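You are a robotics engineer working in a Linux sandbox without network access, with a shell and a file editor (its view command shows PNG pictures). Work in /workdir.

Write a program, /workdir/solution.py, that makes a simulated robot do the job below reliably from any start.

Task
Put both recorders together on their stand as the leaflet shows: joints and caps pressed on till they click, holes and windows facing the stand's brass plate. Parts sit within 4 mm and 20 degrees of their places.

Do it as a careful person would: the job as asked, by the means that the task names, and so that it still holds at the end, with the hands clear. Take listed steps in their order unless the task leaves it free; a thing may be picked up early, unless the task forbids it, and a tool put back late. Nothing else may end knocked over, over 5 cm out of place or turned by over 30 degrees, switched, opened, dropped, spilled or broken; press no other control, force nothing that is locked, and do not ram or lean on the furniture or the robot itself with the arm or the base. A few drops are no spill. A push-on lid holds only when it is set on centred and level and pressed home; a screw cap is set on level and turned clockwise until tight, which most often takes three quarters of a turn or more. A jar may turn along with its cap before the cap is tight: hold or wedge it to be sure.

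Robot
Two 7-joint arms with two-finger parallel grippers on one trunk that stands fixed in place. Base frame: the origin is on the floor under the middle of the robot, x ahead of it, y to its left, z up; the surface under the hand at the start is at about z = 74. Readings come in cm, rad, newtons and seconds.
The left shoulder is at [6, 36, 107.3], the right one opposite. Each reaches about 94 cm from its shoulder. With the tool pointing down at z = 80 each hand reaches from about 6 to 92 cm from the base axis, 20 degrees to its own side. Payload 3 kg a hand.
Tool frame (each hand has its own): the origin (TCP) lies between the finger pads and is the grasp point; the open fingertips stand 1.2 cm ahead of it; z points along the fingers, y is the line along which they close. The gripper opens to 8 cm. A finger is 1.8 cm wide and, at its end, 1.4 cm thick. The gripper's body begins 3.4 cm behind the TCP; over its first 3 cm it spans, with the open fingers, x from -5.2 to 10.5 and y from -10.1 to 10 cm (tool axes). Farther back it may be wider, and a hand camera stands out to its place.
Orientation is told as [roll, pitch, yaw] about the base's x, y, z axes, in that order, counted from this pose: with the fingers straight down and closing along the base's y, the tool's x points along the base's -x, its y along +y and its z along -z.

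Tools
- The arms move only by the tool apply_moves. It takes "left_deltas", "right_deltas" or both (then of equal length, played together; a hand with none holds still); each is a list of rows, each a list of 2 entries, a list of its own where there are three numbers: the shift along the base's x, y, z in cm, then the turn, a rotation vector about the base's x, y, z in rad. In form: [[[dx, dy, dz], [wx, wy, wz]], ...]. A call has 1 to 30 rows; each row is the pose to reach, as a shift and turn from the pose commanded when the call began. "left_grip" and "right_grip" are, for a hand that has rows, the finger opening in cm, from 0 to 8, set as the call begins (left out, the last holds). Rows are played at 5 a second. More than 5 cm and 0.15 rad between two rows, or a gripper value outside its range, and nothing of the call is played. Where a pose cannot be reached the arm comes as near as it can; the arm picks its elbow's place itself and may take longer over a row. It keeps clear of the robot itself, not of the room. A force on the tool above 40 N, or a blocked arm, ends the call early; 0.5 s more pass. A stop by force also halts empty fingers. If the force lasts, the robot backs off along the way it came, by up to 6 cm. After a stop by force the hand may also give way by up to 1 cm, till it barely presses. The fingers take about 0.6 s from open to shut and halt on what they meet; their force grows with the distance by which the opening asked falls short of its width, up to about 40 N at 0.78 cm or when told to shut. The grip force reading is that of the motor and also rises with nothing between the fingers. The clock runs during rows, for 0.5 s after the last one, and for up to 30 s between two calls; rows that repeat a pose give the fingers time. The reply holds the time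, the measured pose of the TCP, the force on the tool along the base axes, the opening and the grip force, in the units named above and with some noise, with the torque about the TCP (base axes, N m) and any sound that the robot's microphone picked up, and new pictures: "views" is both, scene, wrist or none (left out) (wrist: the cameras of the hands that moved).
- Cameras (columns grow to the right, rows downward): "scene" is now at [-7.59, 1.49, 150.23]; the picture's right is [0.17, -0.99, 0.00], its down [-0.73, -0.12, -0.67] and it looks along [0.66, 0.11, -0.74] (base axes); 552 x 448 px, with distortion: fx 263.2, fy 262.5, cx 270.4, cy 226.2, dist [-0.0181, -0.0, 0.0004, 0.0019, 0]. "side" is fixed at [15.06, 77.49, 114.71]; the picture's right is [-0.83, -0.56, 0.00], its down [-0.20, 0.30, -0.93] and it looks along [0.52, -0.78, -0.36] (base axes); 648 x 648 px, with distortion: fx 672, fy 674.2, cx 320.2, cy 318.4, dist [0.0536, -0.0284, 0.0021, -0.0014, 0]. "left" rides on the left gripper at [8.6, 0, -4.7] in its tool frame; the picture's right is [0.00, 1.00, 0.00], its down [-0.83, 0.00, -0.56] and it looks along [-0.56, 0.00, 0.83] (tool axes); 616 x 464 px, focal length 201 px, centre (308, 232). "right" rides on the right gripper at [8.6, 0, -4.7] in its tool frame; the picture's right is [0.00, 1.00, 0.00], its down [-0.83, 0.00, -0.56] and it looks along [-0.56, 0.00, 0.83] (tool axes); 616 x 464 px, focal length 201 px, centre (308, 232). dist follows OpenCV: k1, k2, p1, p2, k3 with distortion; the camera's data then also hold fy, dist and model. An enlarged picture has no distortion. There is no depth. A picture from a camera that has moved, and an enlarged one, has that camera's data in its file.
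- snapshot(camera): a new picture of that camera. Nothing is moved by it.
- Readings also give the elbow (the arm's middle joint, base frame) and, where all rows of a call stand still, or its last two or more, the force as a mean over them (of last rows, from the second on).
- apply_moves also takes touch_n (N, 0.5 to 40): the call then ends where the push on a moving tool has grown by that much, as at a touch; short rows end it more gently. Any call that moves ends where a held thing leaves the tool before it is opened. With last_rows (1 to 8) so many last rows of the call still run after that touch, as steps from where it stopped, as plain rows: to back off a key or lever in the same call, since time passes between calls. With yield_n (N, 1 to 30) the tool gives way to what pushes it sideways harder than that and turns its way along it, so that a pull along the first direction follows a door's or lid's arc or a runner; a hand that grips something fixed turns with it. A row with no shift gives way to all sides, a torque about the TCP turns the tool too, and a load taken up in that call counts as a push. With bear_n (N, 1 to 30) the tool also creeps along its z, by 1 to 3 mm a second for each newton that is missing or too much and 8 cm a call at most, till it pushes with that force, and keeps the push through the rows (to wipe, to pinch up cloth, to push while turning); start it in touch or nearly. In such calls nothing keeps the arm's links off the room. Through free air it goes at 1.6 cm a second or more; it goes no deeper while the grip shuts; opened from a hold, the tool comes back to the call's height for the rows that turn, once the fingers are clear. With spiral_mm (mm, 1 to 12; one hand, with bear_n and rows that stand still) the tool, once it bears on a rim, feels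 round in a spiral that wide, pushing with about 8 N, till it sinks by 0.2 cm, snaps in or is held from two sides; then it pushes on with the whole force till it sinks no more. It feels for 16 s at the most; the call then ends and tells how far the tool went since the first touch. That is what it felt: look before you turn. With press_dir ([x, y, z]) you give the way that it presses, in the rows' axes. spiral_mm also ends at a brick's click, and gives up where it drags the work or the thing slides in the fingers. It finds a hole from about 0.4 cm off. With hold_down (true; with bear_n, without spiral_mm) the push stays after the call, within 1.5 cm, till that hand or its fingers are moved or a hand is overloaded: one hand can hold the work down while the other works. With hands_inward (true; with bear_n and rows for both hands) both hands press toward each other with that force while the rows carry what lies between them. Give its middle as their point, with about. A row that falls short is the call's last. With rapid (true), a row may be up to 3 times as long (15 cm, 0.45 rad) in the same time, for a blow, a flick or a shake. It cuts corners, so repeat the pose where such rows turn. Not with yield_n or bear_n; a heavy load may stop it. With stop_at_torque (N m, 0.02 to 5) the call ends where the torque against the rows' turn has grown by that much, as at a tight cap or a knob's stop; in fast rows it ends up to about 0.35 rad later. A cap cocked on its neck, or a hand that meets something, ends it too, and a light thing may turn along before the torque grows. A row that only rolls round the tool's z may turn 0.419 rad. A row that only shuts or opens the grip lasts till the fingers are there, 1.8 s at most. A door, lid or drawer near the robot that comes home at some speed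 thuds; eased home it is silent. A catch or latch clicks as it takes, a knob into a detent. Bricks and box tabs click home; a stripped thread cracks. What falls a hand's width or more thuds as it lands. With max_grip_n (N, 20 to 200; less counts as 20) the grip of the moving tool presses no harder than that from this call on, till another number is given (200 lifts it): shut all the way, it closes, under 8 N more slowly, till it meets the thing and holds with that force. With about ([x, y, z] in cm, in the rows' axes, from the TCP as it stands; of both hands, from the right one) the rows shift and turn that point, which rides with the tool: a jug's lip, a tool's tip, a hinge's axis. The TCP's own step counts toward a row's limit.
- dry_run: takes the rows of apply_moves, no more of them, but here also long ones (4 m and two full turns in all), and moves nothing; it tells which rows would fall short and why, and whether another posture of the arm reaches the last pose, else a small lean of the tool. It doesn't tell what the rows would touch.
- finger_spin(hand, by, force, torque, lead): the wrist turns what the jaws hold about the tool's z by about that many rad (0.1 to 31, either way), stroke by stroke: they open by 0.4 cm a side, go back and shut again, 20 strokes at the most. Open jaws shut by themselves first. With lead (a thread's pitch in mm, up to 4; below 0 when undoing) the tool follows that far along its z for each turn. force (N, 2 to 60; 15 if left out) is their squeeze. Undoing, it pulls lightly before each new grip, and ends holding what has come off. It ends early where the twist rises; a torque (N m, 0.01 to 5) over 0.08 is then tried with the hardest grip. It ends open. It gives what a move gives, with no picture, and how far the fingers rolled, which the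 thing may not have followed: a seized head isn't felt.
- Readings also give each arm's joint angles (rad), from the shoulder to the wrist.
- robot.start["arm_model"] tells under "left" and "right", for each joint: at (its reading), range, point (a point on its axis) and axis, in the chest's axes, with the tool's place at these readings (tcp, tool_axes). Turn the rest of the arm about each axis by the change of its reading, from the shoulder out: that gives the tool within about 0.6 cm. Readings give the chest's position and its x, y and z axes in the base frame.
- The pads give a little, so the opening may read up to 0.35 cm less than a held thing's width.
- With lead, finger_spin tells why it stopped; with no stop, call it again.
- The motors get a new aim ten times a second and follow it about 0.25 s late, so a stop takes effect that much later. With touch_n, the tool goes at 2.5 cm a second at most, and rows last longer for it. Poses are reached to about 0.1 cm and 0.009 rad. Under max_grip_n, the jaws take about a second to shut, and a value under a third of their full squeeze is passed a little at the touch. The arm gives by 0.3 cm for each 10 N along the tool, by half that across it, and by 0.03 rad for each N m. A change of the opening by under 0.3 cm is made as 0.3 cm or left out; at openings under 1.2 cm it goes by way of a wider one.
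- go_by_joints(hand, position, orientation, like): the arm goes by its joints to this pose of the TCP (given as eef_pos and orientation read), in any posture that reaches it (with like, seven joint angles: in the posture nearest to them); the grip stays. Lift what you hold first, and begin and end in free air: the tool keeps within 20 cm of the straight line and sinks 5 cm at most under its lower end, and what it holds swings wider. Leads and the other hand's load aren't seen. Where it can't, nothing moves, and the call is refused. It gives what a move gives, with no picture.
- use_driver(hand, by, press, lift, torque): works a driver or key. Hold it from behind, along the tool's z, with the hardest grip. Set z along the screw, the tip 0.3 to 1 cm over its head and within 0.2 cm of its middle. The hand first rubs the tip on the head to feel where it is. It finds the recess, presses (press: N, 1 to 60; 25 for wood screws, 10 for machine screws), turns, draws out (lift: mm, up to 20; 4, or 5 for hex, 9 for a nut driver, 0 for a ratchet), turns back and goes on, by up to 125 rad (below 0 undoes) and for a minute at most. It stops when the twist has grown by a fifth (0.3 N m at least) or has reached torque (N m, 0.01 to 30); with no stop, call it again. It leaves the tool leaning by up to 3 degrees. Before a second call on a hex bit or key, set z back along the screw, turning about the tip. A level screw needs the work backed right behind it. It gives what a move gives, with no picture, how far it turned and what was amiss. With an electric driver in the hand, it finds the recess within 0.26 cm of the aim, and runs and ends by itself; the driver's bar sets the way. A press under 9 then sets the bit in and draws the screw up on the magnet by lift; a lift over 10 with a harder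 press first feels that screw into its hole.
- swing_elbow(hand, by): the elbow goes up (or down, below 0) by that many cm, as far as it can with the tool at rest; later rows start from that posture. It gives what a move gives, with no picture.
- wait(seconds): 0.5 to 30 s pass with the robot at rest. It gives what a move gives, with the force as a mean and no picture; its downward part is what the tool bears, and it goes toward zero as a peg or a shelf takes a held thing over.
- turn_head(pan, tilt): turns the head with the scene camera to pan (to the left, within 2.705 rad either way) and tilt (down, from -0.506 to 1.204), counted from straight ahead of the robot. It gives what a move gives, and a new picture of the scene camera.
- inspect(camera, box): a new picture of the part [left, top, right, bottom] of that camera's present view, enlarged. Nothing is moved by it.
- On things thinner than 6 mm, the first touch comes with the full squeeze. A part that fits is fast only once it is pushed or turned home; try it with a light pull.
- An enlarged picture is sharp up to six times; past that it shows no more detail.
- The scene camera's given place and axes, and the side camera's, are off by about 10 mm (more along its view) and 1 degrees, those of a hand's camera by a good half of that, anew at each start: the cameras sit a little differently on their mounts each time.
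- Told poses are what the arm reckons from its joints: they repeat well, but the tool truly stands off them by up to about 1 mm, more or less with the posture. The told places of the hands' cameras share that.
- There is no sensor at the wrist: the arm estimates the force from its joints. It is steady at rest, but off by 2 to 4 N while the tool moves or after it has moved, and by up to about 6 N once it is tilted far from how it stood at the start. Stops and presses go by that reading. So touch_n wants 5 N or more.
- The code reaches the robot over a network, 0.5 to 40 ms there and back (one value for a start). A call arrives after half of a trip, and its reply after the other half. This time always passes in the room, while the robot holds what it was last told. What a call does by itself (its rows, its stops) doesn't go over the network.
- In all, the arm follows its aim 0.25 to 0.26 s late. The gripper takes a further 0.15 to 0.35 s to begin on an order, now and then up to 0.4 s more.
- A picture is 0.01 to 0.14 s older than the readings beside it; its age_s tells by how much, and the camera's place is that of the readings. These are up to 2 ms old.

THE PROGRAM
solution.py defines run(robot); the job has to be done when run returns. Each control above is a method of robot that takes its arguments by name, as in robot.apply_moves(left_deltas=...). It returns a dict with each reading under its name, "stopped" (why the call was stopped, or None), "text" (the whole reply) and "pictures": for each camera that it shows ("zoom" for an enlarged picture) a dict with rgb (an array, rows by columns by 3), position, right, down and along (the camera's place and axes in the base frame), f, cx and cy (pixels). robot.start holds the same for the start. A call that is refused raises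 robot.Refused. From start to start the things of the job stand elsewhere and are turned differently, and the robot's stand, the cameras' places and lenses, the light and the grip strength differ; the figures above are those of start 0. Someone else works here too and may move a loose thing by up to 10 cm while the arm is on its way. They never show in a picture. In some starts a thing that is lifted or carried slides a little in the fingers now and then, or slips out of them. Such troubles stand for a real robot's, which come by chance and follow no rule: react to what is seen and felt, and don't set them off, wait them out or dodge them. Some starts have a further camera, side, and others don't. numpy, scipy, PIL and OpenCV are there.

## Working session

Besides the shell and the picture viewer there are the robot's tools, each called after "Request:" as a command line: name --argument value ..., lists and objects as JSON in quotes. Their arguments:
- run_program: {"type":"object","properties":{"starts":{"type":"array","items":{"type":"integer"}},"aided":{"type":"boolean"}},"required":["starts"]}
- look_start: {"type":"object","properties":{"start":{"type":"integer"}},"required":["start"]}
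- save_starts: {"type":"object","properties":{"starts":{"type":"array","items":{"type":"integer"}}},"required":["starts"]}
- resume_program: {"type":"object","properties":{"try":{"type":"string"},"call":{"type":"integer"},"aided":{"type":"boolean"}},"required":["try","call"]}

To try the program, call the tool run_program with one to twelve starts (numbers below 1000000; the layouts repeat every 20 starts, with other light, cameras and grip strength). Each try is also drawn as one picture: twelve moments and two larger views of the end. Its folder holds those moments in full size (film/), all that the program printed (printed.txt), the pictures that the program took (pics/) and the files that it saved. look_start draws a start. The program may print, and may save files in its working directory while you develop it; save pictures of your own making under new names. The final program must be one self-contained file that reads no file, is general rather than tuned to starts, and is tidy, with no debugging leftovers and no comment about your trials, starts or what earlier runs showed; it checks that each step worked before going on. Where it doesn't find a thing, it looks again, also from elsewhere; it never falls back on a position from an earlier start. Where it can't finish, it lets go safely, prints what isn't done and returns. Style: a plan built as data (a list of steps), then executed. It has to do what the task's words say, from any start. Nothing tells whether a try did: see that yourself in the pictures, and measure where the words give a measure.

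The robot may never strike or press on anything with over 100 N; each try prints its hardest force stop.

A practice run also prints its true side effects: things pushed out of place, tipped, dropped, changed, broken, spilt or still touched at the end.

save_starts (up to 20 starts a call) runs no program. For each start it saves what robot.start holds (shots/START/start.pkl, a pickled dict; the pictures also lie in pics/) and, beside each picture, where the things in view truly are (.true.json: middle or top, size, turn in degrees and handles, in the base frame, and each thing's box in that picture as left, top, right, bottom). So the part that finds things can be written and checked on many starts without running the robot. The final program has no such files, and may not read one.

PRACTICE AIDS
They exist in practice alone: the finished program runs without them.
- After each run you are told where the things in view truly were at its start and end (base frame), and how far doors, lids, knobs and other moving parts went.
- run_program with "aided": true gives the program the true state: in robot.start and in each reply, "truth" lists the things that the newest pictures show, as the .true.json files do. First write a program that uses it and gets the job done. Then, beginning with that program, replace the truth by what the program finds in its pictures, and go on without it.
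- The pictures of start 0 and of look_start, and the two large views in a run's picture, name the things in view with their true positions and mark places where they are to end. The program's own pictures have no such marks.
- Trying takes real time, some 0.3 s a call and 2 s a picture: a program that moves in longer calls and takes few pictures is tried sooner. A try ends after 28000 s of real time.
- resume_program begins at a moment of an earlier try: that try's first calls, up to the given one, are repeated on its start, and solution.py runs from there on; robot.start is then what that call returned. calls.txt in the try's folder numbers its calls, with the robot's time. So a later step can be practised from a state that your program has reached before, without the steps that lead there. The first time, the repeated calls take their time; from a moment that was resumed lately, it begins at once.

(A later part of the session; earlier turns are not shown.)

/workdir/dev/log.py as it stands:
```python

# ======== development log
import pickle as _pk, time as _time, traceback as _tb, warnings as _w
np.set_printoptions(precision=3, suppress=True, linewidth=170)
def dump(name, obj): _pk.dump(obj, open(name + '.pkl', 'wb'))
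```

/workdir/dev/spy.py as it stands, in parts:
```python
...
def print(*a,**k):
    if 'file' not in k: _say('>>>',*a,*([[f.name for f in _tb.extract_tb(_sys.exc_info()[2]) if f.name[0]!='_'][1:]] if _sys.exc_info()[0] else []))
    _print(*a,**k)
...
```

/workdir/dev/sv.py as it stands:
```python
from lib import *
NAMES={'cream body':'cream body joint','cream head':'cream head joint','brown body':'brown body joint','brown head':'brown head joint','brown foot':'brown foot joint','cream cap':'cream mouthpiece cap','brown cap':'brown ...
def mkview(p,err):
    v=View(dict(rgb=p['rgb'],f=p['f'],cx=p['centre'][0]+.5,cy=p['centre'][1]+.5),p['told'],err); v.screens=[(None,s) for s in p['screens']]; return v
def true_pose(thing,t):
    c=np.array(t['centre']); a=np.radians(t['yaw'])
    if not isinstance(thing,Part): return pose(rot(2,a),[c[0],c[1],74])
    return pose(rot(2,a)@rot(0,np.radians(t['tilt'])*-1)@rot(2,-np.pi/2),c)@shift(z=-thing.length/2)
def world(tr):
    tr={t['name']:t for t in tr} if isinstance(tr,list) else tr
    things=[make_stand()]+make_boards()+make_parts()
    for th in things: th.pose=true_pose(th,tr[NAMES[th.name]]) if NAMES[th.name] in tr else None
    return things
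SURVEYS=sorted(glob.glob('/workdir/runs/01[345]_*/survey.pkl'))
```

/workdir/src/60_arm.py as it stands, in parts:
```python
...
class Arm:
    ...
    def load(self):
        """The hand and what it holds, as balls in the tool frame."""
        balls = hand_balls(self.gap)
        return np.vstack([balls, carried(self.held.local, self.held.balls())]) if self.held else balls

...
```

```bash
cd /workdir; cat src/[0-9]*.py | diff - solution.py && echo same; wc -l src/*.py; grep -n "^def \|^class \|    def " src/80*.py
```

```text
same
    26 src/00_head.py
   179 src/10_geometry.py
   134 src/20_shapes.py
   155 src/30_room.py
   190 src/35_things.py
   217 src/40_vision.py
   188 src/45_search.py
   230 src/60_arm.py
   210 src/70_cell.py
   220 src/75_grasps.py
   363 src/80_skills.py
    49 src/90_plan.py
  2161 total
3:def recognised(thing):
9:def check_hold(arm, more=()):
22:def take(arm, part, grasp):
46:def withdraw(arm, gap):
51:def let_go(arm):
58:def reach_for(part, arm, grasp, posture):
64:def fetch(part, arm, grasp, posture):
72:def hand_over(giver, grasp, giving, taking):
84:def set_down(arm):
94:def press(arm, seat, step, depth):
97:    def short():
114:def push_home(cell, step, part):
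128:def measure(scans, part, base, joint):
148:def measure_joint(helper, step, sight, reserved):
154:    def rating(ways):
178:def mount(arm, step, place, posture):
209:def deliver(arm, step):
227:def misfit(part, goal):
233:def attend_to(cell, step, part, scans):
254:def fit_marks(part, scan):
268:def look_at_marks(cell, parts):
291:def turn_on_peg(cell, parts, angle):
306:def lay_ready(cell, step):
324:def put_on(cell, step):
344:def face_plate(cell, step):
```

```bash
cd /workdir; cat src/80_skills.py src/90_plan.py
```

```text
# ---------------------------------------------------------------- handling the parts

def recognised(thing):
    """Whether the last fit bore the thing out, both along and across it."""
    borne, seen = thing.tally
    return thing.support > 0.6 and (borne + 4 > 0.45 * seen).all()


def check_hold(arm, more=()):
    """Looks how the part sits in the fingers now, also in further pictures; tells how far its ends have slid."""
    part, rng = arm.held, arm.cell.rng
    scans, before, ends = [arm.look(part.ends), *more], part.pose, part.ends
    fit([(scan, part) for scan in scans], {part: doubt_of(part, 0.15)}, (0.4, 0.2, 0.1))
    if not recognised(part):
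        slides = rng.uniform(-1, 1, (4000, 6)) * [3.5, 0, 2, 0.1, 1.5, 0.1] * rng.random((4000, 2)).repeat(3, 1) ** 2
        slid = arm.pose @ pose(Rotation.from_rotvec(slides[:, 3:]).as_matrix(), slides[:, :3]) @ inv(arm.pose) @ before
        if not settle(part, scans, [before, *promising(part, scans, slid, 3, rng)]):
            part.pose = before
    return norm(part.ends - ends, axis=1).max()


def take(arm, part, grasp):
    """From the standoff: looks whether the part is still there, goes in and shuts the fingers on it."""
    for back in (STANDOFF, 2.5):
        arm.glide(part.pose @ grasp @ shift(z=-back))
        scan, before = arm.look(part.ends), part.pose
        fit([(scan, part)], {part: doubt_of(part, 0.12)}, (0.4, 0.2, 0.1))
        if not recognised(part):
            part.pose, amiss = before, "is not where it was"
            if colour_rating(part, [scan], before[None])[0] < 0.75:
                break
    else:
        amiss = "could not be reached"
        arm.glide(part.pose @ grasp, pace=0.4, touch_n=8)
        if norm(arm.pose[:3, 3] - (part.pose @ grasp)[:3, 3]) < 0.35:
            arm.grip(0)
            if abs(arm.gap + 0.15 - part.width_at(grasp)) < 0.3:
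                return
            amiss = "is not between the fingers as it should be"
            arm.grip(part.opening(grasp))
    part.misses.append(part.pose @ grasp)
    arm.glide(part.pose @ grasp @ shift(z=-STANDOFF))
    raise Trouble(f"the {part.name} {amiss}")


def withdraw(arm, gap):
    arm.grip(gap)
    arm.glide(arm.pose @ shift(z=-STANDOFF), pace=1.0)


def let_go(arm):
    part = arm.held
    gap = part.opening(inv(part.local))
    part.pass_to(None)
    withdraw(arm, gap)


def reach_for(part, arm, grasp, posture):
    arm.grip(part.opening(grasp))
    arm.travel([posture])
    take(arm, part, grasp)


def fetch(part, arm, grasp, posture):
    arm.other.make_way()
    reach_for(part, arm, grasp, posture)
    part.pass_to(arm)
    arm.glide(moved(arm.pose, STANDOFF * Z), pace=1.0)
    check_hold(arm)


def hand_over(giver, grasp, giving, taking):
    part, taker = giver.held, giver.other
    taker.park()
    giver.travel([giving])
    if check_hold(giver) < 0.5:
        gap = part.opening(inv(part.local))
        reach_for(part, taker, grasp, taking)
        part.pass_to(taker)
        withdraw(giver, gap)
        check_hold(taker, [giver.look(part.ends)])


def set_down(arm):
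    """Lays the held part on a free place of the table."""
    P, posture = plan_setting_down(arm)
    arm.other.make_way()
    arm.travel([posture])
    arm.glide(moved(P, 1.5 * Z))
    arm.glide(P, pace=0.2, touch_n=6)
    let_go(arm)


def press(arm, seat, step, depth):
    """Pushes the tool down to the pose seat, till the joint clicks or stands firm, and takes the load off again;
    tells whether a joint has been pressed home."""
    def short():
        return arm.pose[2, 3] - seat[2, 3]

    at_rest = arm.force
    arm.glide(moved(seat, (0.9 if step.clicks else 0.2) * Z), pace=0.3, touch_n=6)
    if not step.clicks and short() > 1:
        arm.rows(np.zeros((5, 6)), bear_n=10, spiral_mm=2, press_dir=[0, 0, -1])
    aim, clicked, firm = arm.pose[2, 3], False, False
    while short() > -0.8 and aim > seat[2, 3] - 3 and not (clicked or firm):
        reply = arm.rows([[0, 0, -0.2, 0, 0, 0]] * 3)
        aim = arm.pose[2, 3] if reply["stopped"] else aim - 0.2
        enough = 9 if not step.clicks else 14 if short() > depth - 0.3 else 31
        clicked, firm = "snap" in reply["text"], reply["stopped"] or (arm.force - at_rest)[2] > enough
    arm.rows([[0, 0, (arm.pose[2, 3] - aim) * share, 0, 0, 0] for share in (0.5, 1, 1)])
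    return step.clicks and (clicked or firm and not arm.held and short() < 0.3)


def push_home(cell, step, part):
    """Presses a part that is in its joint but has not clicked, from above with the shut fingers."""
    _, goal, depth = cell.site(step)
    tips = [pose(TOOL_DOWN, 1.2 * Z), frame(X, Z, 0.9 * Z)]
    seats = moved((TURNS[:, None] @ tips).reshape(-1, 4, 4), at(goal, part.length * Z))
    ratings = [arm.rate(ways_through(seats, Z, Z), 0, cell.solids(part)) for arm in cell.arms]
    arm, seat, posture = cheapest(cell, seats, ratings, f"the top of the {part.name}")
    arm.other.make_way()
    arm.grip(0)
    arm.travel([posture])
    part.home = press(arm, seat, step, depth)
    arm.glide(moved(seat, STANDOFF * Z))


def measure(scans, part, base, joint):
    """Fits a part and the thing under it together; returns the covariance of their places against each
    other at the joint, or None if they did not both show."""
    before = part.pose, base.pose
    for doubt, wider in ((0.15, ()), (0.5, (1.6, 1.2))):
        part.pose, base.pose = before
        for scan in scans:
            scan.slack = np.eye(4)
        spread = fit(list(product(scans, (part, base))), {part: doubt_of(part, 0.2), base: doubt_of(base, doubt)},
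                     (*wider, 0.6, 0.4, 0.2, 0.1))
        if base.support > 0.8:
            break
    if not (recognised(part) and recognised(base) and base.support > 0.7):
        part.pose, base.pose = before
        return None
    J = np.hstack([sign * np.c_[thing.pose[:3, :3], np.cross(thing.pose[:3, :3].T, point - thing.middle).T]
                   for sign, thing, point in ((1, part, part.ends[0]), (-1, base, joint))])
    return J @ spread[:12, :12] @ J.T


def measure_joint(helper, step, sight, reserved):
    """Looks at the held part and its place from the side, and from further sides till it is sure of how they
    stand to each other; returns the pictures."""
    part, base = helper.other.held, helper.cell.site(step)[0]
    scans, sides = [helper.other.look(sight)], []

    def rating(ways):
        level = unit(ways * [1, 1, 0])
        costs = 25 * np.maximum(0, abs(ways[:, 2] - 0.25) - 0.25)
        costs += sum(10 / len(sides) * (level @ side) ** 4 for side in sides)
        wanted = part.keyed * (0.5 if part.marks or sides else 4)
        return costs + wanted * np.maximum(0, angle_between(level, part.pose[:3, 0]) - 0.6)

    for count in range(1, 6):
        helper.bring_camera(sight, 20 + 0.5 * part.length, rating, reserved)
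        scans.append(helper.look(sight))
        sides.append(unit((scans[-1].pose[:3, 3] - sight[0]) * [1, 1, 0]))
        if count > 1:
            spread = measure(scans, part, base, sight[0])
            if spread is None and check_hold(helper.other, scans[1:]):
                spread = measure(scans, part, base, sight[0])
            if spread is None and count > 2:
                break
            if spread is not None and np.linalg.eigvalsh(spread).max() < (0.012 * count) ** 2:
                return scans
    if not recognised(base):
        helper.cell.survey(helper.cell.stand)
    raise Trouble(f"the {part.name} and its place could not be measured")


def mount(arm, step, place, posture):
    """Takes the held part over its place, measures it there with both cameras, and sets it on."""
    cell, part, helper = arm.cell, arm.held, arm.other
    depth = cell.site(step)[2]
    helper.make_way()
    arm.travel([posture])
    cell.watch_stand(helper)
    if check_hold(arm) > 0.6:
        return
    arm.glide(moved(place, (depth + 1.3) * Z) @ inv(part.local))
    sight = np.vstack([place[:3, 3] + np.outer([depth + 0.6, depth - 0.5, -1.5 * step.clicks], Z), part.ends])
    reserved = arm.kin.follow([arm.q] * 2, place @ inv(part.local) @ [shift(), shift(z=-STANDOFF)])[0]
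    scans = measure_joint(helper, step, sight, reserved)
    if part.keyed and not part.marks and (find_marks(part, scans) or step.clicks):
        return
    goal = cell.site(step)[1]
    seat = frame(Z, (place if part.marks else part.pose)[:3, 0], goal[:3, 3]) @ inv(part.local)
    above = moved(seat, (depth + 0.6) * Z)
    if norm(above[:3, 3] - arm.pose[:3, 3]) > 1.5 or norm(rotvec(above[:3, :3] @ arm.pose[:3, :3].T)) > 0.2:
        return
    part.home = arm.glide(above, pace=0.3) and arm.glide(above) and press(arm, seat, step, depth)
    if not part.home:
        check_hold(arm)
        if not -0.5 < part.pose[2, 3] - goal[2, 3] < depth - 0.4:
            arm.glide(moved(above, 2 * Z), pace=0.5)
            raise Trouble(f"the {part.name} did not go onto its place")
    let_go(arm)
    part.pose = frame(Z, part.pose[:3, 0], goal[:3, 3])
    return [helper.look(sight), arm.look(sight)]


def deliver(arm, step):
    """Takes the held part one move nearer to its place; returns pictures of it if that has set it there."""
    cell, part, goal = arm.cell, arm.held, arm.cell.site(step)[1]
    if part.marks:
        extras = [0] if step.clicks else TURNING
    else:
        extras = cell.rng.random(len(TURNS)) * (1 + 3 * (part.keyed and step.clicks))
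    cost, place, posture = plan_placing(arm, goal, extras)
    options = [(cost + 4 * (cost > EASY), mount, (step, place, posture)), (100, set_down, ())]
    if cost > (1 if step.clicks else 3) * EASY and not held_by_ends(inv(part.local)):
        grasps, flaws = grasps_of(part)
        costs = taking_costs(arm.other, part, goal, grasps, flaws, part.keyed and step.clicks)
        if plan := plan_handover(arm, part, inv(part.local), grasps, costs):
            options.append((plan[0] + 3, hand_over, plan[1:]))
    _, move, arguments = min(options, key=lambda option: option[0])
    return move(arm, *arguments)


def misfit(part, goal):
    """How far the part is from its goal: sideways, in height and in lean."""
    off = inv(goal) @ part.pose
    return norm(off[:2, 3]), off[2, 3], angle_between(off[:3, 2], Z)


def attend_to(cell, step, part, scans):
    """Looks at a part that no hand holds; tells whether it sits as it should, else presses it home or picks it up."""
    base, goal, depth = cell.site(step)
    if not scans or measure(scans, part, base, goal[:3, 3]) is None:
        scans = cell.examine(part, goal)
        if norm(part.pose[:3, 3] - goal[:3, 3]) < 3:
            measure(scans, part, base, goal[:3, 3])
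    aside, height, lean = misfit(part, cell.site(step)[1])
    if not (step.clicks and aside < 1 and -1 < height < depth - 0.3):
        if aside < 0.3 and abs(height) < 0.25 and lean < 0.08:
            return True
        fetch(part, *plan_picking(cell, part, cell.site(step)[1], not step.clicks))
    elif not part.home:
        push_home(cell, step, part)
    elif abs(height) < 0.4 and lean < 0.08:
        return True
    else:
        raise Trouble(f"the {part.name} does not sit as it should")
    return False


def fit_marks(part, scan):
    """Tries the part's holes or window at several turns toward the camera; tells whether the part shows
    where it is held to be, and the way that they face if they show too."""
    P, known, tried = part.pose, part.marks, []
    for turn in np.linspace(-0.9, 0.9, 9):
        part.pose, part.marks = frame(P[:3, 2], scan.pose[:3, 3] - P[:3, 3], P[:3, 3]) @ spin(turn), True
        fit([(scan, part)], {part: doubt_of(part, 0.15)}, (0.4, 0.2, 0.1))
        tried.append((part.tally[:, MARK] @ [1, -0.7], part.support, part.pose[:3, 0]))
    part.pose, part.marks = P, known
    score, support, way = max(tried, key=lambda entry: entry[0])
    plausible = score > 2.5 and support > 0.6 and not (known and angle_between(P[:3, 0], way) > 0.7)
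    return max(entry[1] for entry in tried) > 0.6, way if plausible else None


def look_at_marks(cell, parts):
    """Looks at the parts that stand on one peg, from further sides till all their holes and windows have shown;
    returns those on which they did."""
    front, ends = parts[0].pose[:3, 0], np.vstack([part.ends for part in parts])
    arm = min(cell.arms, key=lambda arm: norm(arm.kin.shoulder - ends[0] - 20 * front))
    arm.other.make_way()
    unseen, in_place = list(parts), False
    for turn in np.array([0, 1, -1]) * (0.7 if parts[0].marks else 2.1):
        arm.bring_camera([*(part.middle for part in unseen), *ends], 19 + 0.5 * np.ptp(ends[:, 2]),
                         near_to(rot(2, turn) @ front + 0.4 * Z))
        for part in list(unseen):
            shows, way = fit_marks(part, arm.look(part.ends))
            in_place |= shows
            if way is not None:
                part.pose, part.marks = frame(part.pose[:3, 2], way, part.pose[:3, 3]), True
                unseen.remove(part)
        if not unseen:
            break
    if not in_place:
        raise Trouble(f"the {parts[0].name} is not seen in its place")
    return [part for part in parts if part not in unseen]


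def turn_on_peg(cell, parts, angle):
    """Turns the parts that stand on one peg by the angle, or by as much of it as one stroke does."""
    longest = max(parts, key=lambda part: part.length)
    stroke, arm, grasp, posture = plan_turning(cell, longest, angle)
    arm.other.make_way()
    reach_for(longest, arm, grasp, posture)
    before = arm.pose
    arm.glide(pose(rot(2, stroke) @ before[:3, :3], before[:3, 3]))
    for part in parts:
        part.pose = part.pose @ spin(rotvec(arm.pose[:3, :3] @ before[:3, :3].T)[2])
    withdraw(arm, longest.opening())


# ---------------------------------------------------------------- the kinds of steps

def lay_ready(cell, step):
    """Lays the part on a free place if those that are put on before it would shut it in where it is."""
    part = cell.part(step.part)
    earlier = list(takewhile(lambda other: other.part != step.part, (other for other in PLAN if other.onto)))
    for _ in range(5):
        try:
            if not part.bearer:
                cell.examine(part)
                if not shut_in(cell, part, earlier):
                    return
                fetch(part, *plan_picking(cell, part))
            set_down(part.bearer)
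        except Trouble as trouble:
            print(f"{part.name}: {trouble}")
    if part.bearer:
        raise Trouble(f"the {part.name} could not be laid ready")


def put_on(cell, step):
    """Works at the part till it is seen to sit in its place; a hold that keeps failing is given up."""
    part, scans, troubles, with_this_hold = cell.part(step.part), None, 0, 0
    for _ in range(40):
        try:
            if part.bearer:
                scans = deliver(part.bearer, step) if with_this_hold < 3 else set_down(part.bearer)
            elif attend_to(cell, step, part, scans):
                return cell.note_done(step)
            else:
                scans, with_this_hold = None, 0
        except Trouble as trouble:
            print(f"{part.name}: {trouble}")
            scans, with_this_hold = None, with_this_hold + bool(part.bearer)
            troubles += 4 if isinstance(trouble, Lost) else 1
            if troubles > 10:
                break
    raise Trouble(f"the {part.name} could not be put on the {step.onto}")


def face_plate(cell, step):
    """Turns the part on its peg, with all that is joined to it, till holes and window face the brass plate."""
    middle = cell.part(step.part).middle
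    parts = [part for part in cell.parts
             if part.keyed and part.bearer is cell.stand and norm((part.middle - middle)[:2]) < 2]
    allowed = 0.1
    for _ in range(10):
        try:
            known = look_at_marks(cell, parts) or [part for part in parts if part.marks]
            wanted = [np.arctan2(-part.local[0, 0], -part.local[1, 0]) for part in known]
            angle = (min(wanted) + max(wanted)) / 2 if wanted else STROKE - 0.1
            if abs(angle) > allowed:
                turn_on_peg(cell, parts, angle)
                allowed = 0.1 if abs(angle) > 0.35 else 0.24    # slanted views from two sides may differ by that much
            elif max(map(abs, wanted)) < 0.33:
                return
        except Trouble as trouble:
            print(f"{step.part}: {trouble}")
    raise Trouble(f"the {step.part} could not be turned to face the plate")


# ---------------------------------------------------------------- the plan

@dataclass
class Step:
    """Something to do with a part; where it is put on, the leaflet tells onto which peg or other part."""
    action: Callable
    part: str
    onto: str = ""
    height: float = 0.0     # of the part's lower end above that of the part under it
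    clicks: bool = True

    def __str__(self):
        return f"{self.action.__name__.replace('_', ' ')} ({self.part})"


PLAN = [Step(lay_ready, "cream cap"),
        Step(lay_ready, "brown foot"),
        Step(lay_ready, "brown cap"),
        Step(put_on, "cream body", "thin peg", clicks=False),
        Step(face_plate, "cream body"),
        Step(put_on, "cream head", "cream body", 15.69),
        Step(put_on, "cream cap", "cream head", 6.78),
        Step(put_on, "brown foot", "thick peg", clicks=False),
        Step(face_plate, "brown foot"),
        Step(put_on, "brown body", "brown foot", 4.525),
        Step(face_plate, "brown body"),
        Step(put_on, "brown head", "brown body", 16.4),
        Step(put_on, "brown cap", "brown head", 8.88),
        Step(face_plate, "cream body"),
        Step(face_plate, "brown body")]


def run(robot):
    cell, to_do = Cell(robot), list(PLAN)
    try:
        cell.get_bearings()
        while to_do:
            to_do[0].action(cell, to_do[0])
            print(f"Done: {to_do.pop(0)}.")
    except Trouble as trouble:
        print(f"Stopped: {trouble}. Not done: {', '.join(map(str, to_do))}.")
    for arm in sorted(cell.arms, key=lambda arm: arm.held is None):
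        try:
            if arm.held:
                set_down(arm)
            arm.park()
        except Trouble as trouble:
            print(f"The {arm.name} hand is not clear: {trouble}.")
```

```bash
cd /workdir; cat dev/m5.py; echo ------; cat dev/m6.py; echo ------; cat src/00_head.py src/20_shapes.py
```

```text
from rp import *
rng=np.random.default_rng(0); rows=[]
for d in (sorted(glob.glob('/workdir/runs/02[789]_*'))+sorted(glob.glob('/workdir/runs/03[1-9]_*')))[int(sys.argv[1])::2]:
    if not os.path.exists(d+'/pics.pkl'): continue
    R=Run(os.path.basename(d))
    for n,p in R.pics.items():
        if 'look_at_marks' not in p['stack'] or 'watch_stand' in p['stack']: continue
        R.state(n); sc=R.scan(n); mid=np.array(sc.rgb.shape[1::-1])/2
        parts=[t for t in R.parts if p['things'][t.name][2]=='stand' and t.keyed]
        part=min(parts,key=lambda t:norm(sc.project(t.ends).mean(0)-mid)+.2*abs(norm(np.diff(sc.project(t.ends),axis=0))-400))
        tr=p['truth'].get(NAMES[part.name])
        if not tr or n-tr['n']>3: continue
        true=np.radians(tr['yaw'])-np.pi/2
        part.marks=False
        shows,way=fit_marks(part,sc)
        e=sc.pose[:3,3]-part.middle
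        view=np.degrees(wrap(np.arctan2(e[1],e[0])-true)); el=np.degrees(np.arcsin(unit(e)[2]))
        err=np.nan if way is None else np.degrees(wrap(np.arctan2(way[1],way[0])-true))
        rows.append((part.name,view,el,norm(e),err,d[-12:],n))
pickle.dump(rows,open('/tmp/m%s.pkl'%sys.argv[1],'wb'))
------
import pickle,numpy as np,cv2
rows=sum((pickle.load(open('/tmp/m%d.pkl'%k,'rb')) for k in (0,1)),[])
for name in sorted({r[0] for r in rows}):
    a=np.array([r[1:5] for r in rows if r[0]==name]); print(name,len(a))
    for lo,hi in zip((-180,-75,-60,-45,-25,0,25,45,60,75),(-75,-60,-45,-25,0,25,45,60,75,180)):
        b=a[(a[:,0]>=lo)&(a[:,0]<hi)]; e=b[:,3][np.isfinite(b[:,3])]
        if len(b): print('   ',lo,hi,len(e),'/',len(b), '%.1f +- %.1f max %.0f'%(e.mean(),e.std(),abs(e).max()) if len(e) else '')
------
"""Puts a sopranino and a descant recorder together on their stand, in the leaflet's order."""
from dataclasses import dataclass
from functools import cached_property
from itertools import islice, product, takewhile
from typing import Callable

import cv2
import numpy as np
from numpy.linalg import inv, norm
from scipy.ndimage import gaussian_filter1d
from scipy.spatial.distance import cdist
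from scipy.spatial.transform import Rotation


class Trouble(Exception):
    """Something did not go as it should."""


class Lost(Trouble):
    """A thing is nowhere to be seen."""


class NoWay(Trouble):
    """An arm cannot get to where it should go."""


# ---------------------------------------------------------------- shapes of the things

BROWN, CREAM, BLACK, CORK, BRASS, SLATE, WOOD, PALE, HOLLOW = range(9)
FLANK, CREASE, MARK = range(3)


class Shape:
    """A thing's looks in its own frame: cones, creases between two faces, and surface samples."""

    def __init__(self):
        self.lathes, self.cones = [], []
        self.creases = np.zeros((0, 19))   # point, tangent, normals, way into the first face, colours, weight, mark
        self.samples = np.zeros((0, 7))    # point, normal, colour
        self.marks = np.zeros((0, 7))      # the samples that tell how the thing is turned about its axis

    @staticmethod
    def _rows(*columns):
        n = max(len(c) for c in columns if np.ndim(c) == 2)
        return np.hstack([np.broadcast_to(np.atleast_1d(c), (n, np.shape(np.atleast_1d(c))[-1])) for c in columns])

    def crease(self, points, tangent, normal_a, normal_b, into_a, colour_a, colour_b, weight=1.0, mark=False):
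        rows = self._rows(points, tangent, normal_a, normal_b, into_a, colour_a, colour_b, weight, mark)
        self.creases = np.vstack([self.creases, rows])

    def line(self, a, b, normal_a, normal_b, into_a, colour_a, colour_b, count, **more):
        points = np.linspace(a, b, 2 * count + 1)[1::2]
        self.crease(points, unit(np.subtract(b, a)), normal_a, normal_b, into_a, colour_a, colour_b, **more)

    def sample(self, points, normal, colour, mark=False):
        rows = self._rows(points, normal, colour)
        if mark:
            self.marks = np.vstack([self.marks, rows])
        else:
            self.samples = np.vstack([self.samples, rows])

    def lathe(self, profile, origin=(0, 0, 0)):
        """A turned solid; profile rows are (z, radius, colour of the band up to the next row)."""
        profile, origin = np.array(profile, float), np.array(origin, float)
        self.lathes.append((profile, origin))
        way = unit(np.diff(profile[:, :2], axis=0))

        def ring(count, offset=0.0):
            angle = (np.arange(count) + offset) * 2 * np.pi / count
            return np.c_[np.cos(angle), np.sin(angle), np.zeros(count)]

        for i, (dz, dr) in enumerate(way):
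            (z0, r0, colour), (z1, r1, _) = profile[i], profile[i + 1]
            length = np.hypot(z1 - z0, r1 - r0)
            if dz > 0.3:
                for t in (np.arange(count := int(length / 0.3) + 1) + 0.5) / count:
                    self.cones.append((*origin, z0 + t * (z1 - z0), r0 + t * (r1 - r0), dz, dr, colour))
            for k, t in enumerate((np.arange(count := round(length / 0.7)) + 0.5) / max(count, 1)):
                out = ring(12 if dz > 0.3 else 5, k / 2)
                self.sample(origin + out * (r0 + t * (r1 - r0)) + Z * (z0 + t * (z1 - z0)), out * dz - Z * dr, colour)
            if i and r0 > 0:
                out, (ez, er), before = ring(24, 0.5), way[i - 1], profile[i - 1, 2]
                if before != colour or ez * dr - er * dz < -0.1:
                    self.crease(origin + out * r0 + Z * z0, np.cross(Z, out), out * dz - Z * dr, out * ez - Z * er,
                                out * dr + Z * dz, colour, before)

    def hole(self, z, height, rings):
        """A finger hole on the +x side: rings are (radius, colour inside, colour outside)."""
        out = np.c_[np.zeros(8), np.cos(angle := np.arange(8) * np.pi / 4), np.sin(angle)]
        centre = np.array([height, 0, z])
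        for radius, inside, outside in rings:
            self.crease(centre + radius * out, np.cross(X, out), X, X, -out, inside, outside, mark=True)
        self.sample(centre + 0.4 * rings[0][0] * out[::2], X, rings[0][1], mark=True)
        self.sample(centre + (rings[0][0] + 0.07) * out, X, rings[0][2], mark=True)

    def patch(self, centre, u, v, inside, outside, mark=False):
        """A flat rectangle with the half sides u and v; it faces along u x v."""
        centre, u, v = (np.array(w, float) for w in (centre, u, v))
        normal = unit(np.cross(u, v))
        for a, b in ((u, v), (-u, v), (v, u), (-v, u)):
            self.line(centre + a - b, centre + a + b, normal, normal, -unit(a), inside, outside,
                      int(norm(b) / 0.2) + 1, mark=mark)
        self.sample([centre + a * u + b * v for a in (-0.7, 0, 0.7) for b in np.linspace(-0.8, 0.8, 5)],
                    normal, inside, mark)

    def slab(self, half_x, half_y, low, top, bevel, colour, side_colour):
        """A flat block with bevelled upper edges."""
        for a, b in ((X * half_x, Y * half_y), (-X * half_x, Y * half_y), (Y * half_y, X * half_x),
                     (-Y * half_y, X * half_x)):
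            out = unit(a)
            rims = [(a - bevel * out + top * Z, Z, unit(out + Z) if bevel else out, -out, colour, side_colour)]
            if bevel:
                rims += [(a + (top - bevel) * Z, out, unit(out + Z), -Z, colour, colour),
                         (a + low * Z, out, -Z, Z, colour, colour)]
            for middle, *faces in rims:
                self.line(middle - 0.85 * b, middle + 0.85 * b, *faces, 20, weight=0.5)
            for inset in (0.3, 0.7, 0.95):
                self.sample(np.linspace(a - b, a + b, 9) * inset + top * Z, Z, colour)
            self.sample(np.linspace(a - b, a + b, 9) + 1.5 * out, Z, PALE)

    def hidden(self, points, eye):
        """Which of the points the turned solids hide from the eye."""
        steps = np.array([0.08, 0.16, 0.3, 0.5, 0.75, 1.0, 1.4, 1.9, 2.5, 3.3, 4.5, 6, 8])
        way = points[:, None] + steps[:, None] * unit(eye - points)[:, None]
        blocked = np.zeros(len(points), bool)
        for profile, origin in self.lathes:
            local = way - origin
            z = profile[:, 0] + np.arange(len(profile)) * 1e-6
            radius = np.interp(local[..., 2], z, profile[:, 1], left=0, right=0)
            blocked |= (np.hypot(local[..., 0], local[..., 1]) < radius - 0.025).any(1)
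        return blocked

    def edges(self, eye, marks=True):
        """The edges as the eye sees them: points, tangents, ways to the known side, its colour, weights, kinds."""
        c = self.creases
        to_eye = unit(eye - c[:, :3])
        face_a, face_b = (c[:, 6:9] * to_eye).sum(1), (c[:, 9:12] * to_eye).sum(1)
        facing = np.maximum(face_a, face_b)
        convex = (c[:, 12:15] * c[:, 9:12]).sum(1) < -0.05
        outline = convex & (face_a * face_b < 0) & (facing > 0.06)
        border = (np.minimum(face_a, face_b) > np.where(c[:, 18] > 0, 0.4, 0.12)) & (c[:, 15] != c[:, 16])
        use_b = ((face_a < 0) | (c[:, 15] == HOLLOW))[:, None]
        into_b = np.cross(c[:, 9:12], np.cross(c[:, 12:15], c[:, 6:9])) * -1
        rows = [np.c_[c[:, :6], np.where(use_b, into_b, c[:, 12:15]), np.where(use_b, c[:, 16:17], c[:, 15:16]),
                      c[:, 17] * (outline | border) * (marks | (c[:, 18] == 0)), np.where(c[:, 18], MARK, CREASE)]]
        if self.cones:
            k = np.array(self.cones)
            e, (z, r, dz, dr, colour) = eye - k[:, :3], k[:, 3:].T
            cosine = (dz * r + dr * (e[:, 2] - z)) / (dz * np.hypot(e[:, 0], e[:, 1]) + 1e-9)
            for side in (1, -1):
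                angle = np.arctan2(e[:, 1], e[:, 0]) + side * np.arccos(np.clip(cosine, -1, 1))
                out = np.c_[np.cos(angle), np.sin(angle), np.zeros(len(k))]
                rows.append(np.c_[k[:, :3] + out * r[:, None] + Z * z[:, None], out * dr[:, None] + Z * dz[:, None],
                                  Z * dr[:, None] - out * dz[:, None], colour, abs(cosine) < 0.9,
                                  np.full(len(k), FLANK)])
        rows = np.vstack(rows)
        rows[:, 10] *= ~self.hidden(rows[:, :3], eye)
        return rows
```

```bash
cd /workdir/dev; (PYTHONPATH=. timeout 550 python m5.py 0 & PYTHONPATH=. timeout 550 python m5.py 1 & wait) 2>&1 | tail -5; python m6.py; nproc
```

```text
    for _f in sorted(glob.glob('/workdir/src/[0-9]*.py')): exec(compile(open(_f).read(),_f,'exec'))
                                                           ~~~~^^^^^^^^^^^^^^^^^^^^^^^^^^^^^^^^^^^^
  File "/workdir/src/00_head.py", line 7, in <module>
    import cv2
ModuleNotFoundError: No module named 'cv2'
brown body 101
    -180 -75 2 / 2 -1.2 +- 0.8 max 2
    -75 -60 7 / 7 -22.4 +- 54.8 max 157
    -45 -25 7 / 7 0.3 +- 0.8 max 1
    -25 0 35 / 35 -0.0 +- 0.6 max 1
    0 25 36 / 36 -0.5 +- 0.5 max 3
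    25 45 8 / 8 -1.4 +- 0.8 max 3
    45 60 1 / 1 -2.1 +- 0.0 max 2
    60 75 2 / 2 75.8 +- 66.9 max 143
    75 180 2 / 3 95.9 +- 76.6 max 172
brown foot 218
    -180 -75 0 / 7 
    -75 -60 8 / 10 -1.4 +- 2.5 max 4
    -60 -45 5 / 5 1.8 +- 1.4 max 4
    -45 -25 19 / 20 0.8 +- 0.4 max 2
    -25 0 53 / 53 -0.1 +- 0.5 max 1
    0 25 80 / 80 -0.6 +- 0.5 max 2
    25 45 26 / 26 -1.5 +- 0.5 max 2
    45 60 2 / 4 -1.9 +- 0.7 max 3
    60 75 2 / 3 5.3 +- 0.2 max 6
    75 180 1 / 10 26.5 +- 0.0 max 26
brown head 34
    -180 -75 0 / 1 
    -75 -60 3 / 3 0.9 +- 0.5 max 2
    -25 0 15 / 15 -0.3 +- 0.6 max 1
    0 25 13 / 13 -0.6 +- 0.5 max 1
    45 60 1 / 1 -11.7 +- 0.0 max 12
    75 180 0 / 1 
cream body 87
    -75 -60 2 / 2 -4.0 +- 0.7 max 5
    -60 -45 5 / 5 -3.2 +- 0.6 max 4
    -45 -25 5 / 5 -2.2 +- 0.6 max 3
    -25 0 36 / 36 -0.4 +- 0.4 max 1
    0 25 38 / 38 -0.2 +- 0.5 max 1
    75 180 0 / 1 
cream head 33
    -75 -60 1 / 1 1.2 +- 0.0 max 1
    -60 -45 1 / 1 11.7 +- 0.0 max 12
    -45 -25 2 / 2 -1.0 +- 0.2 max 1
    -25 0 9 / 9 -0.4 +- 0.7 max 2
    0 25 20 / 20 0.2 +- 0.6 max 2
2
```

```bash
cd /workdir; ls runs | tail -20; cat runs/033_*515*/printed.txt; grep -n "def find_marks" -A32 src/4*.py; grep -n "def bring_camera" -A45 src/60*.py
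```

```text
032_start408
032_start409
032_start410
032_start411
032_start432
032_start433
032_start434
032_start435
033_start500
033_start501
033_start502
033_start503
033_start507
033_start513
033_start515
033_start516
033_start517
033_start518
033_start519
033_start535
Done: lay ready (cream cap).
Done: lay ready (brown foot).
Done: lay ready (brown cap).
Done: put on (cream body).
Done: face plate (cream body).
Done: put on (cream head).
Done: put on (cream cap).
Done: put on (brown foot).
Done: face plate (brown foot).
Done: put on (brown body).
Done: face plate (brown body).
Done: put on (brown head).
Done: put on (brown cap).
Done: face plate (cream body).
Done: face plate (brown body).
src/45_search.py:171:def find_marks(part, scans):
src/45_search.py-172-    """Turns the part about its axis to where its holes or its window show; tells whether they do."""
src/45_search.py-173-    marks, turns = part.shape.marks, part.pose @ spin(np.arange(120) * np.pi / 60)
src/45_search.py-174-    ratings = []
src/45_search.py-175-    for colour in np.unique(marks[:, 6]):
src/45_search.py-176-        samples = marks[marks[:, 6] == colour]
src/45_search.py-177-        match, weight = np.sum([scan.score(samples, turns, 0.4) for scan in scans], 0)
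src/45_search.py-178-        ratings.append(match / (weight + 0.06 * len(samples)))
src/45_search.py-179-    rating = gaussian_filter1d(np.min(ratings, 0), 1.0, mode="wrap")
src/45_search.py-180-    before = part.pose
src/45_search.py-181-    part.pose, part.marks = turns[rating.argmax()], True
src/45_search.py-182-    fit([(scan, part) for scan in scans], {part: doubt_of(part, 0.1)}, (0.25, 0.1))
src/45_search.py-183-    borne, seen = part.tally[:, MARK]
src/45_search.py-184-    if rating.max() < 0.1 or borne < 0.6 * seen + 2:
src/45_search.py-185-        part.pose, part.marks = before, False
src/45_search.py-186-    return part.marks
src/45_search.py-187-
src/45_search.py-188-
189:    def bring_camera(self, points, distance, rating, reserved=()):
190-        """Takes the camera to a free place from which it sees the points, above all the first of them;
191-        rating gives a cost for each way from them to the camera."""
192-        space = self.space(2.5, reserved)
193-        self.travel(q for stretch in (1, 1, 1.3, 1.7)
194-                    for q in islice(self.lookouts(np.atleast_2d(points), distance * stretch, rating, space), 0, 80, 40))
195-
196-    def lookouts(self, points, distance, rating, space):
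197-        """Free postures in which the camera faces the points from about that distance, the best first."""
198-        rng = self.cell.rng
199-        ways = unit(rng.normal(size=(5000, 3)))
200-        eyes = points.mean(0) + ways * distance * rng.uniform(0.95, 1.25, (5000, 1))
201-        solids = self.cell.solids() + self.other.screens()
202-        hidden = [screened(eyes, point + 1.8 * unit(eyes - point), solids) for point in points]
203-        costs = rating(ways) + 12 * hidden[0] + 10 * np.mean(hidden, 0)
204-        best = np.argsort(costs * rng.uniform(0.3, 1, 5000))[:900]
205-        ways, eyes, costs = ways[best], eyes[best], costs[best]
206-        poses = frame(-ways, rng.normal(size=ways.shape), eyes) @ pose(rot(0, -0.15)) @ inv(self.mount)
207-        free = space.at_tool(poses) > 2.5
208-        index, q = self.kin.postures(poses[free], 12)
209-        q = q[np.argsort(costs[free][index] + self.strain(q) + 0.5 * norm(q - self.q, axis=1)
210-                         + 0.5 * norm((q - self.rest)[:, :3], axis=1))]
211-        for first in range(0, len(q), 300):
212-            some = q[first:first + 300]
213-            yield from some[(space.of_links(some) > 1) & (self.kin.room(some) > 0.1)]
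214-
215-    def look_at_fingers(self):
216-        """Finds where the camera truly sits from pictures of the hand's own pads; returns those pictures."""
217-        for aside in (0, 8, -12, -20):
218-            self.glide(moved(self.kin.tool(self.rest), aside * self.side * Y), pace=4)
219-            pairs = []
220-            for gap in (2.5, 8.0):
221-                self.grip(gap)
222-                scan = self.picture(np.r_[self.centre - [150, -8], self.centre + [150, 232]])
223-                fingers = make_fingers(self.gap)
224-                scan.screens, fingers.pose = [], self.pose
225-                pairs.append((scan, fingers))
226-            if fit_camera_to_fingers(pairs):
227-                return pairs
228-        raise Trouble(f"the {self.name} camera does not make out its own fingers")
229-
230-
```

```bash
cd /workdir/dev; which -a python python3; python -c "import cv2; print(cv2.__version__)"; python3 -c "import cv2; print(cv2.__version__)"; echo $PYTHONPATH; cat rp.py | head -60; cat lg.sh; cat mk.sh
```

```text
/bin/python
/bin/python3
4.12.0
4.12.0
"""rebuild scans of a logged run"""
from sv import *
import os
def run_dir(r): return sorted(glob.glob('/workdir/runs/'+r+'*'))[0] if not os.path.isdir('/workdir/runs/'+r) else '/workdir/runs/'+r
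class Run:
    def __init__(s,r):
        s.d=run_dir(r); s.pics={p['n']:p for p in pickle.load(open(s.d+'/pics.pkl','rb'))}
        fs=sorted(glob.glob(s.d+'/pics/*_zoom.png'),key=lambda f:int(os.path.basename(f).split('_')[0])); s.files=dict(zip(s.pics,fs[len(fs)-len(s.pics):]))
        s.stand,s.boards,s.parts=make_stand(),make_boards(),make_parts(); s.things=[s.stand,*s.boards,*s.parts]; s.by={t.name:t for t in s.things}
    def state(s,n):
        for k,(P,m,b) in s.pics[n]['things'].items(): s.by[k].pose=P; s.by[k].marks=m
    def white(s,arm): return next(p['white'] for p in s.pics.values() if p['arm']==arm and p['white'] is not None)
    def err(s,arm): return [p['error'] for p in s.pics.values() if p['arm']==arm][-1].copy()
    def scan(s,n,bare=False):
        p=s.pics[n]; rgb=np.array(Image.open(s.files[n]).convert('RGB'))
        v=Scan(dict(rgb=rgb,f=p['f'],cx=p['centre'][0]+.5,cy=p['centre'][1]+.5),p['told'],s.err(p['arm']),p['white'] if p['white'] is not None else s.white(p['arm']))
        v.screens=[(s.by.get(o),b) for o,b in p['screens'] if not (bare and o)]; v.n=n; return v
    def show(s,ns,cols=2,w=616,state=True,things=None):
        ims=[]
        for n in ns:
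            if state: s.state(n)
            im=overlay(s.scan(n),[t for t in things or s.things if t.pose is not None]); cv2.putText(im,str(n),(4,14),0,.5,(255,255,0)); ims.append(im)
        sheet(ims,cols=cols,w=w)
if __name__=='__main__':
    Run(sys.argv[1]).show([int(a) for a in sys.argv[2:]],cols=2 if len(sys.argv)<7 else 3,w=616 if len(sys.argv)<7 else 500)
#!/bin/sh
awk -v a=$2 -v b=$3 '$1+0>=a && $1+0<=b' /workdir/runs/$1*/log.txt | sed -E 's/^ *([0-9]+) +[0-9.]+ c *[0-9.]+ +/\1 /' | cut -c1-${4:-170}
#!/bin/sh
# mk.sh X.py [last module]: experiment build
cd /workdir; cat $(ls src/[0-9]*.py | awk -v m="src/${2:-99}" '$0<m') dev/log.py dev/$1 > solution.py
```

```bash
cd /workdir/dev; (timeout 560 python m5.py 0 & timeout 560 python m5.py 1 & wait) 2>&1 | tail -5; python m6.py
```

```text
brown body 101
    -180 -75 0 / 2 
    -75 -60 4 / 7 -4.3 +- 1.8 max 6
    -45 -25 7 / 7 0.4 +- 0.8 max 1
    -25 0 35 / 35 -0.1 +- 0.9 max 4
    0 25 36 / 36 -0.4 +- 0.4 max 2
    25 45 8 / 8 -1.1 +- 0.4 max 2
    45 60 1 / 1 -1.7 +- 0.0 max 2
    60 75 2 / 2 6.6 +- 2.1 max 9
    75 180 0 / 3 
brown foot 218
    -180 -75 0 / 7 
    -75 -60 4 / 10 -3.9 +- 0.3 max 4
    -60 -45 4 / 5 1.5 +- 0.5 max 2
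    -45 -25 19 / 20 0.8 +- 0.5 max 2
    -25 0 53 / 53 0.0 +- 0.4 max 1
    0 25 80 / 80 -0.5 +- 0.5 max 2
    25 45 26 / 26 -1.6 +- 0.4 max 3
    45 60 2 / 4 -1.9 +- 0.1 max 2
    60 75 0 / 3 
    75 180 0 / 10 
brown head 34
    -180 -75 0 / 1 
    -75 -60 3 / 3 -8.6 +- 0.7 max 9
    -25 0 15 / 15 -0.7 +- 0.7 max 2
    0 25 13 / 13 -0.4 +- 0.7 max 2
    45 60 1 / 1 5.2 +- 0.0 max 5
    75 180 0 / 1 
cream body 87
    -75 -60 2 / 2 -5.5 +- 0.5 max 6
    -60 -45 5 / 5 -3.1 +- 0.3 max 3
    -45 -25 5 / 5 -1.9 +- 0.5 max 3
    -25 0 36 / 36 -0.4 +- 0.4 max 1
    0 25 38 / 38 -0.2 +- 0.5 max 1
    75 180 0 / 1 
cream head 33
    -75 -60 1 / 1 -7.0 +- 0.0 max 7
    -60 -45 1 / 1 -4.8 +- 0.0 max 5
    -45 -25 2 / 2 -3.4 +- 0.1 max 4
    -25 0 9 / 9 -0.1 +- 0.6 max 1
    0 25 20 / 20 0.1 +- 0.4 max 1
```

```bash
cd /workdir/dev; cat > m7.py <<'E'
import pickle,numpy as np
rows=sum((pickle.load(open('/tmp/m%d.pkl'%k,'rb')) for k in (0,1)),[])
r=[(abs(v-e),np.sign(v)*e,n,el,d,run,k) for n,v,el,d,e,run,k in rows if np.isfinite(e) and abs(v-e)>38]
for x in sorted(r): print('%.0f  bias %.1f  %s el %.0f d %.0f %s %d'%x)
E
python m7.py; grep -n "def near_to" -A6 ../src/*.py; grep -n "def angle_between" -A4 ../src/*.py; grep -n "^def spin\|^def rot\|^def frame" -A5 ../src/10*.py
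```

```text
38  bias -1.6  brown foot el 26 d 26 027_start241 330
38  bias 3.6  cream head el 37 d 30 027_start255 605
39  bias -0.3  brown foot el 13 d 22 027_start244 384
39  bias -1.1  brown body el 22 d 37 028_start262 498
39  bias -2.1  brown foot el 38 d 40 028_start273 508
39  bias 2.8  cream body el 51 d 39 027_start255 604
39  bias 1.9  cream body el 27 d 36 027_start241 645
40  bias -1.6  brown foot el 34 d 43 027_start244 699
40  bias -1.7  brown foot el 18 d 21 028_start273 426
41  bias -1.5  brown foot el 35 d 44 028_start277 502
42  bias -2.6  brown foot el 35 d 42 028_start262 497
43  bias -2.0  brown foot el 26 d 27 027_start243 303
44  bias -2.1  brown foot el 29 d 38 028_start273 506
44  bias 3.0  cream body el 49 d 37 027_start255 607
46  bias 5.2  brown head el 4 d 41 028_start273 647
47  bias 4.8  cream head el 6 d 28 031_start315 557
48  bias -1.7  brown body el 21 d 44 028_start273 646
48  bias -1.3  brown foot el 22 d 21 027_start244 364
48  bias 3.0  cream body el 26 d 25 031_start335 143
49  bias 3.4  cream body el 31 d 29 027_start255 143
50  bias 2.5  cream body el 28 d 32 031_start315 556
51  bias 3.3  cream body el 25 d 30 027_start255 150
53  bias -1.8  brown foot el 33 d 49 028_start273 645
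54  bias 7.0  cream head el 21 d 29 031_start335 602
56  bias 8.6  brown head el -2 d 35 031_start335 629
57  bias 8.6  brown body el 39 d 41 028_start273 653
57  bias 3.5  brown foot el 25 d 26 031_start335 390
58  bias 3.8  brown foot el 33 d 42 031_start335 627
58  bias 9.5  brown head el 3 d 34 027_start255 614
58  bias -0.9  brown foot el 12 d 23 027_start255 363
59  bias 7.8  brown head el -2 d 36 031_start315 574
59  bias -1.7  brown foot el 26 d 26 031_start315 337
59  bias -2.1  brown foot el 23 d 31 031_start315 427
59  bias -1.9  brown foot el 27 d 27 027_start244 356
59  bias 5.0  cream body el 39 d 35 031_start335 601
60  bias 4.2  brown foot el 28 d 31 031_start335 472
60  bias 6.0  cream body el 32 d 33 027_start255 609
60  bias 4.0  brown foot el 23 d 24 027_start255 373
60  bias 4.5  brown body el 19 d 34 028_start273 650
63  bias 4.9  brown body el 19 d 37 031_start335 628
63  bias 1.4  brown body el 18 d 37 031_start315 573
64  bias 6.3  brown body el 8 d 28 031_start335 473
66  bias 4.5  brown body el 16 d 28 031_start315 419
../src/60_arm.py:3:def near_to(way):
../src/60_arm.py-4-    """A rating for the ways to a camera."""
../src/60_arm.py-5-    return lambda ways: 6 * angle_between(ways, way)
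../src/60_arm.py-6-
../src/60_arm.py-7-
../src/60_arm.py-8-class Arm:
../src/60_arm.py-9-    """Moves one arm clear of all that the cell knows of, and takes pictures with its camera."""
../src/10_geometry.py:82:def angle_between(a, b):
../src/10_geometry.py-83-    return np.arccos(np.clip(np.sum(unit(a) * unit(b), -1), -1, 1))
../src/10_geometry.py-84-
../src/10_geometry.py-85-
../src/10_geometry.py-86-def cheapest_each(groups, costs, count=1):
16:def rot(axis, angle):
17-    """Rotation matrices about the x (0), y (1) or z (2) axis."""
18-    angle = np.asarray(angle, float)
19-    m = np.zeros(angle.shape + (3, 3))
20-    i, j = (axis + 1) % 3, (axis + 2) % 3
21-    m[..., axis, axis] = 1
--
39:def spin(angle):
40-    return pose(rot(2, angle))
41-
42-
43-def twist(v):
44-    """The pose for a shift v[:3] and a rotation vector v[3:]."""
--
52:def frame(z, x, p=(0, 0, 0)):
53-    """The pose at p with the given z axis and its x axis as near to x as can be."""
54-    z = unit(z)
55-    y = unit(np.cross(z, x))
56-    return pose(np.stack([np.cross(y, z), y, np.broadcast_to(z, y.shape)], -1), p)
57-
--
67:def rotvec(R):
68-    return Rotation.from_matrix(R).as_rotvec()
69-
70-
71-def from_angles(position, angles):
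72-    return pose(rot(2, angles[2]) @ rot(1, angles[1]) @ rot(0, angles[0]) @ TOOL_DOWN, position)
```

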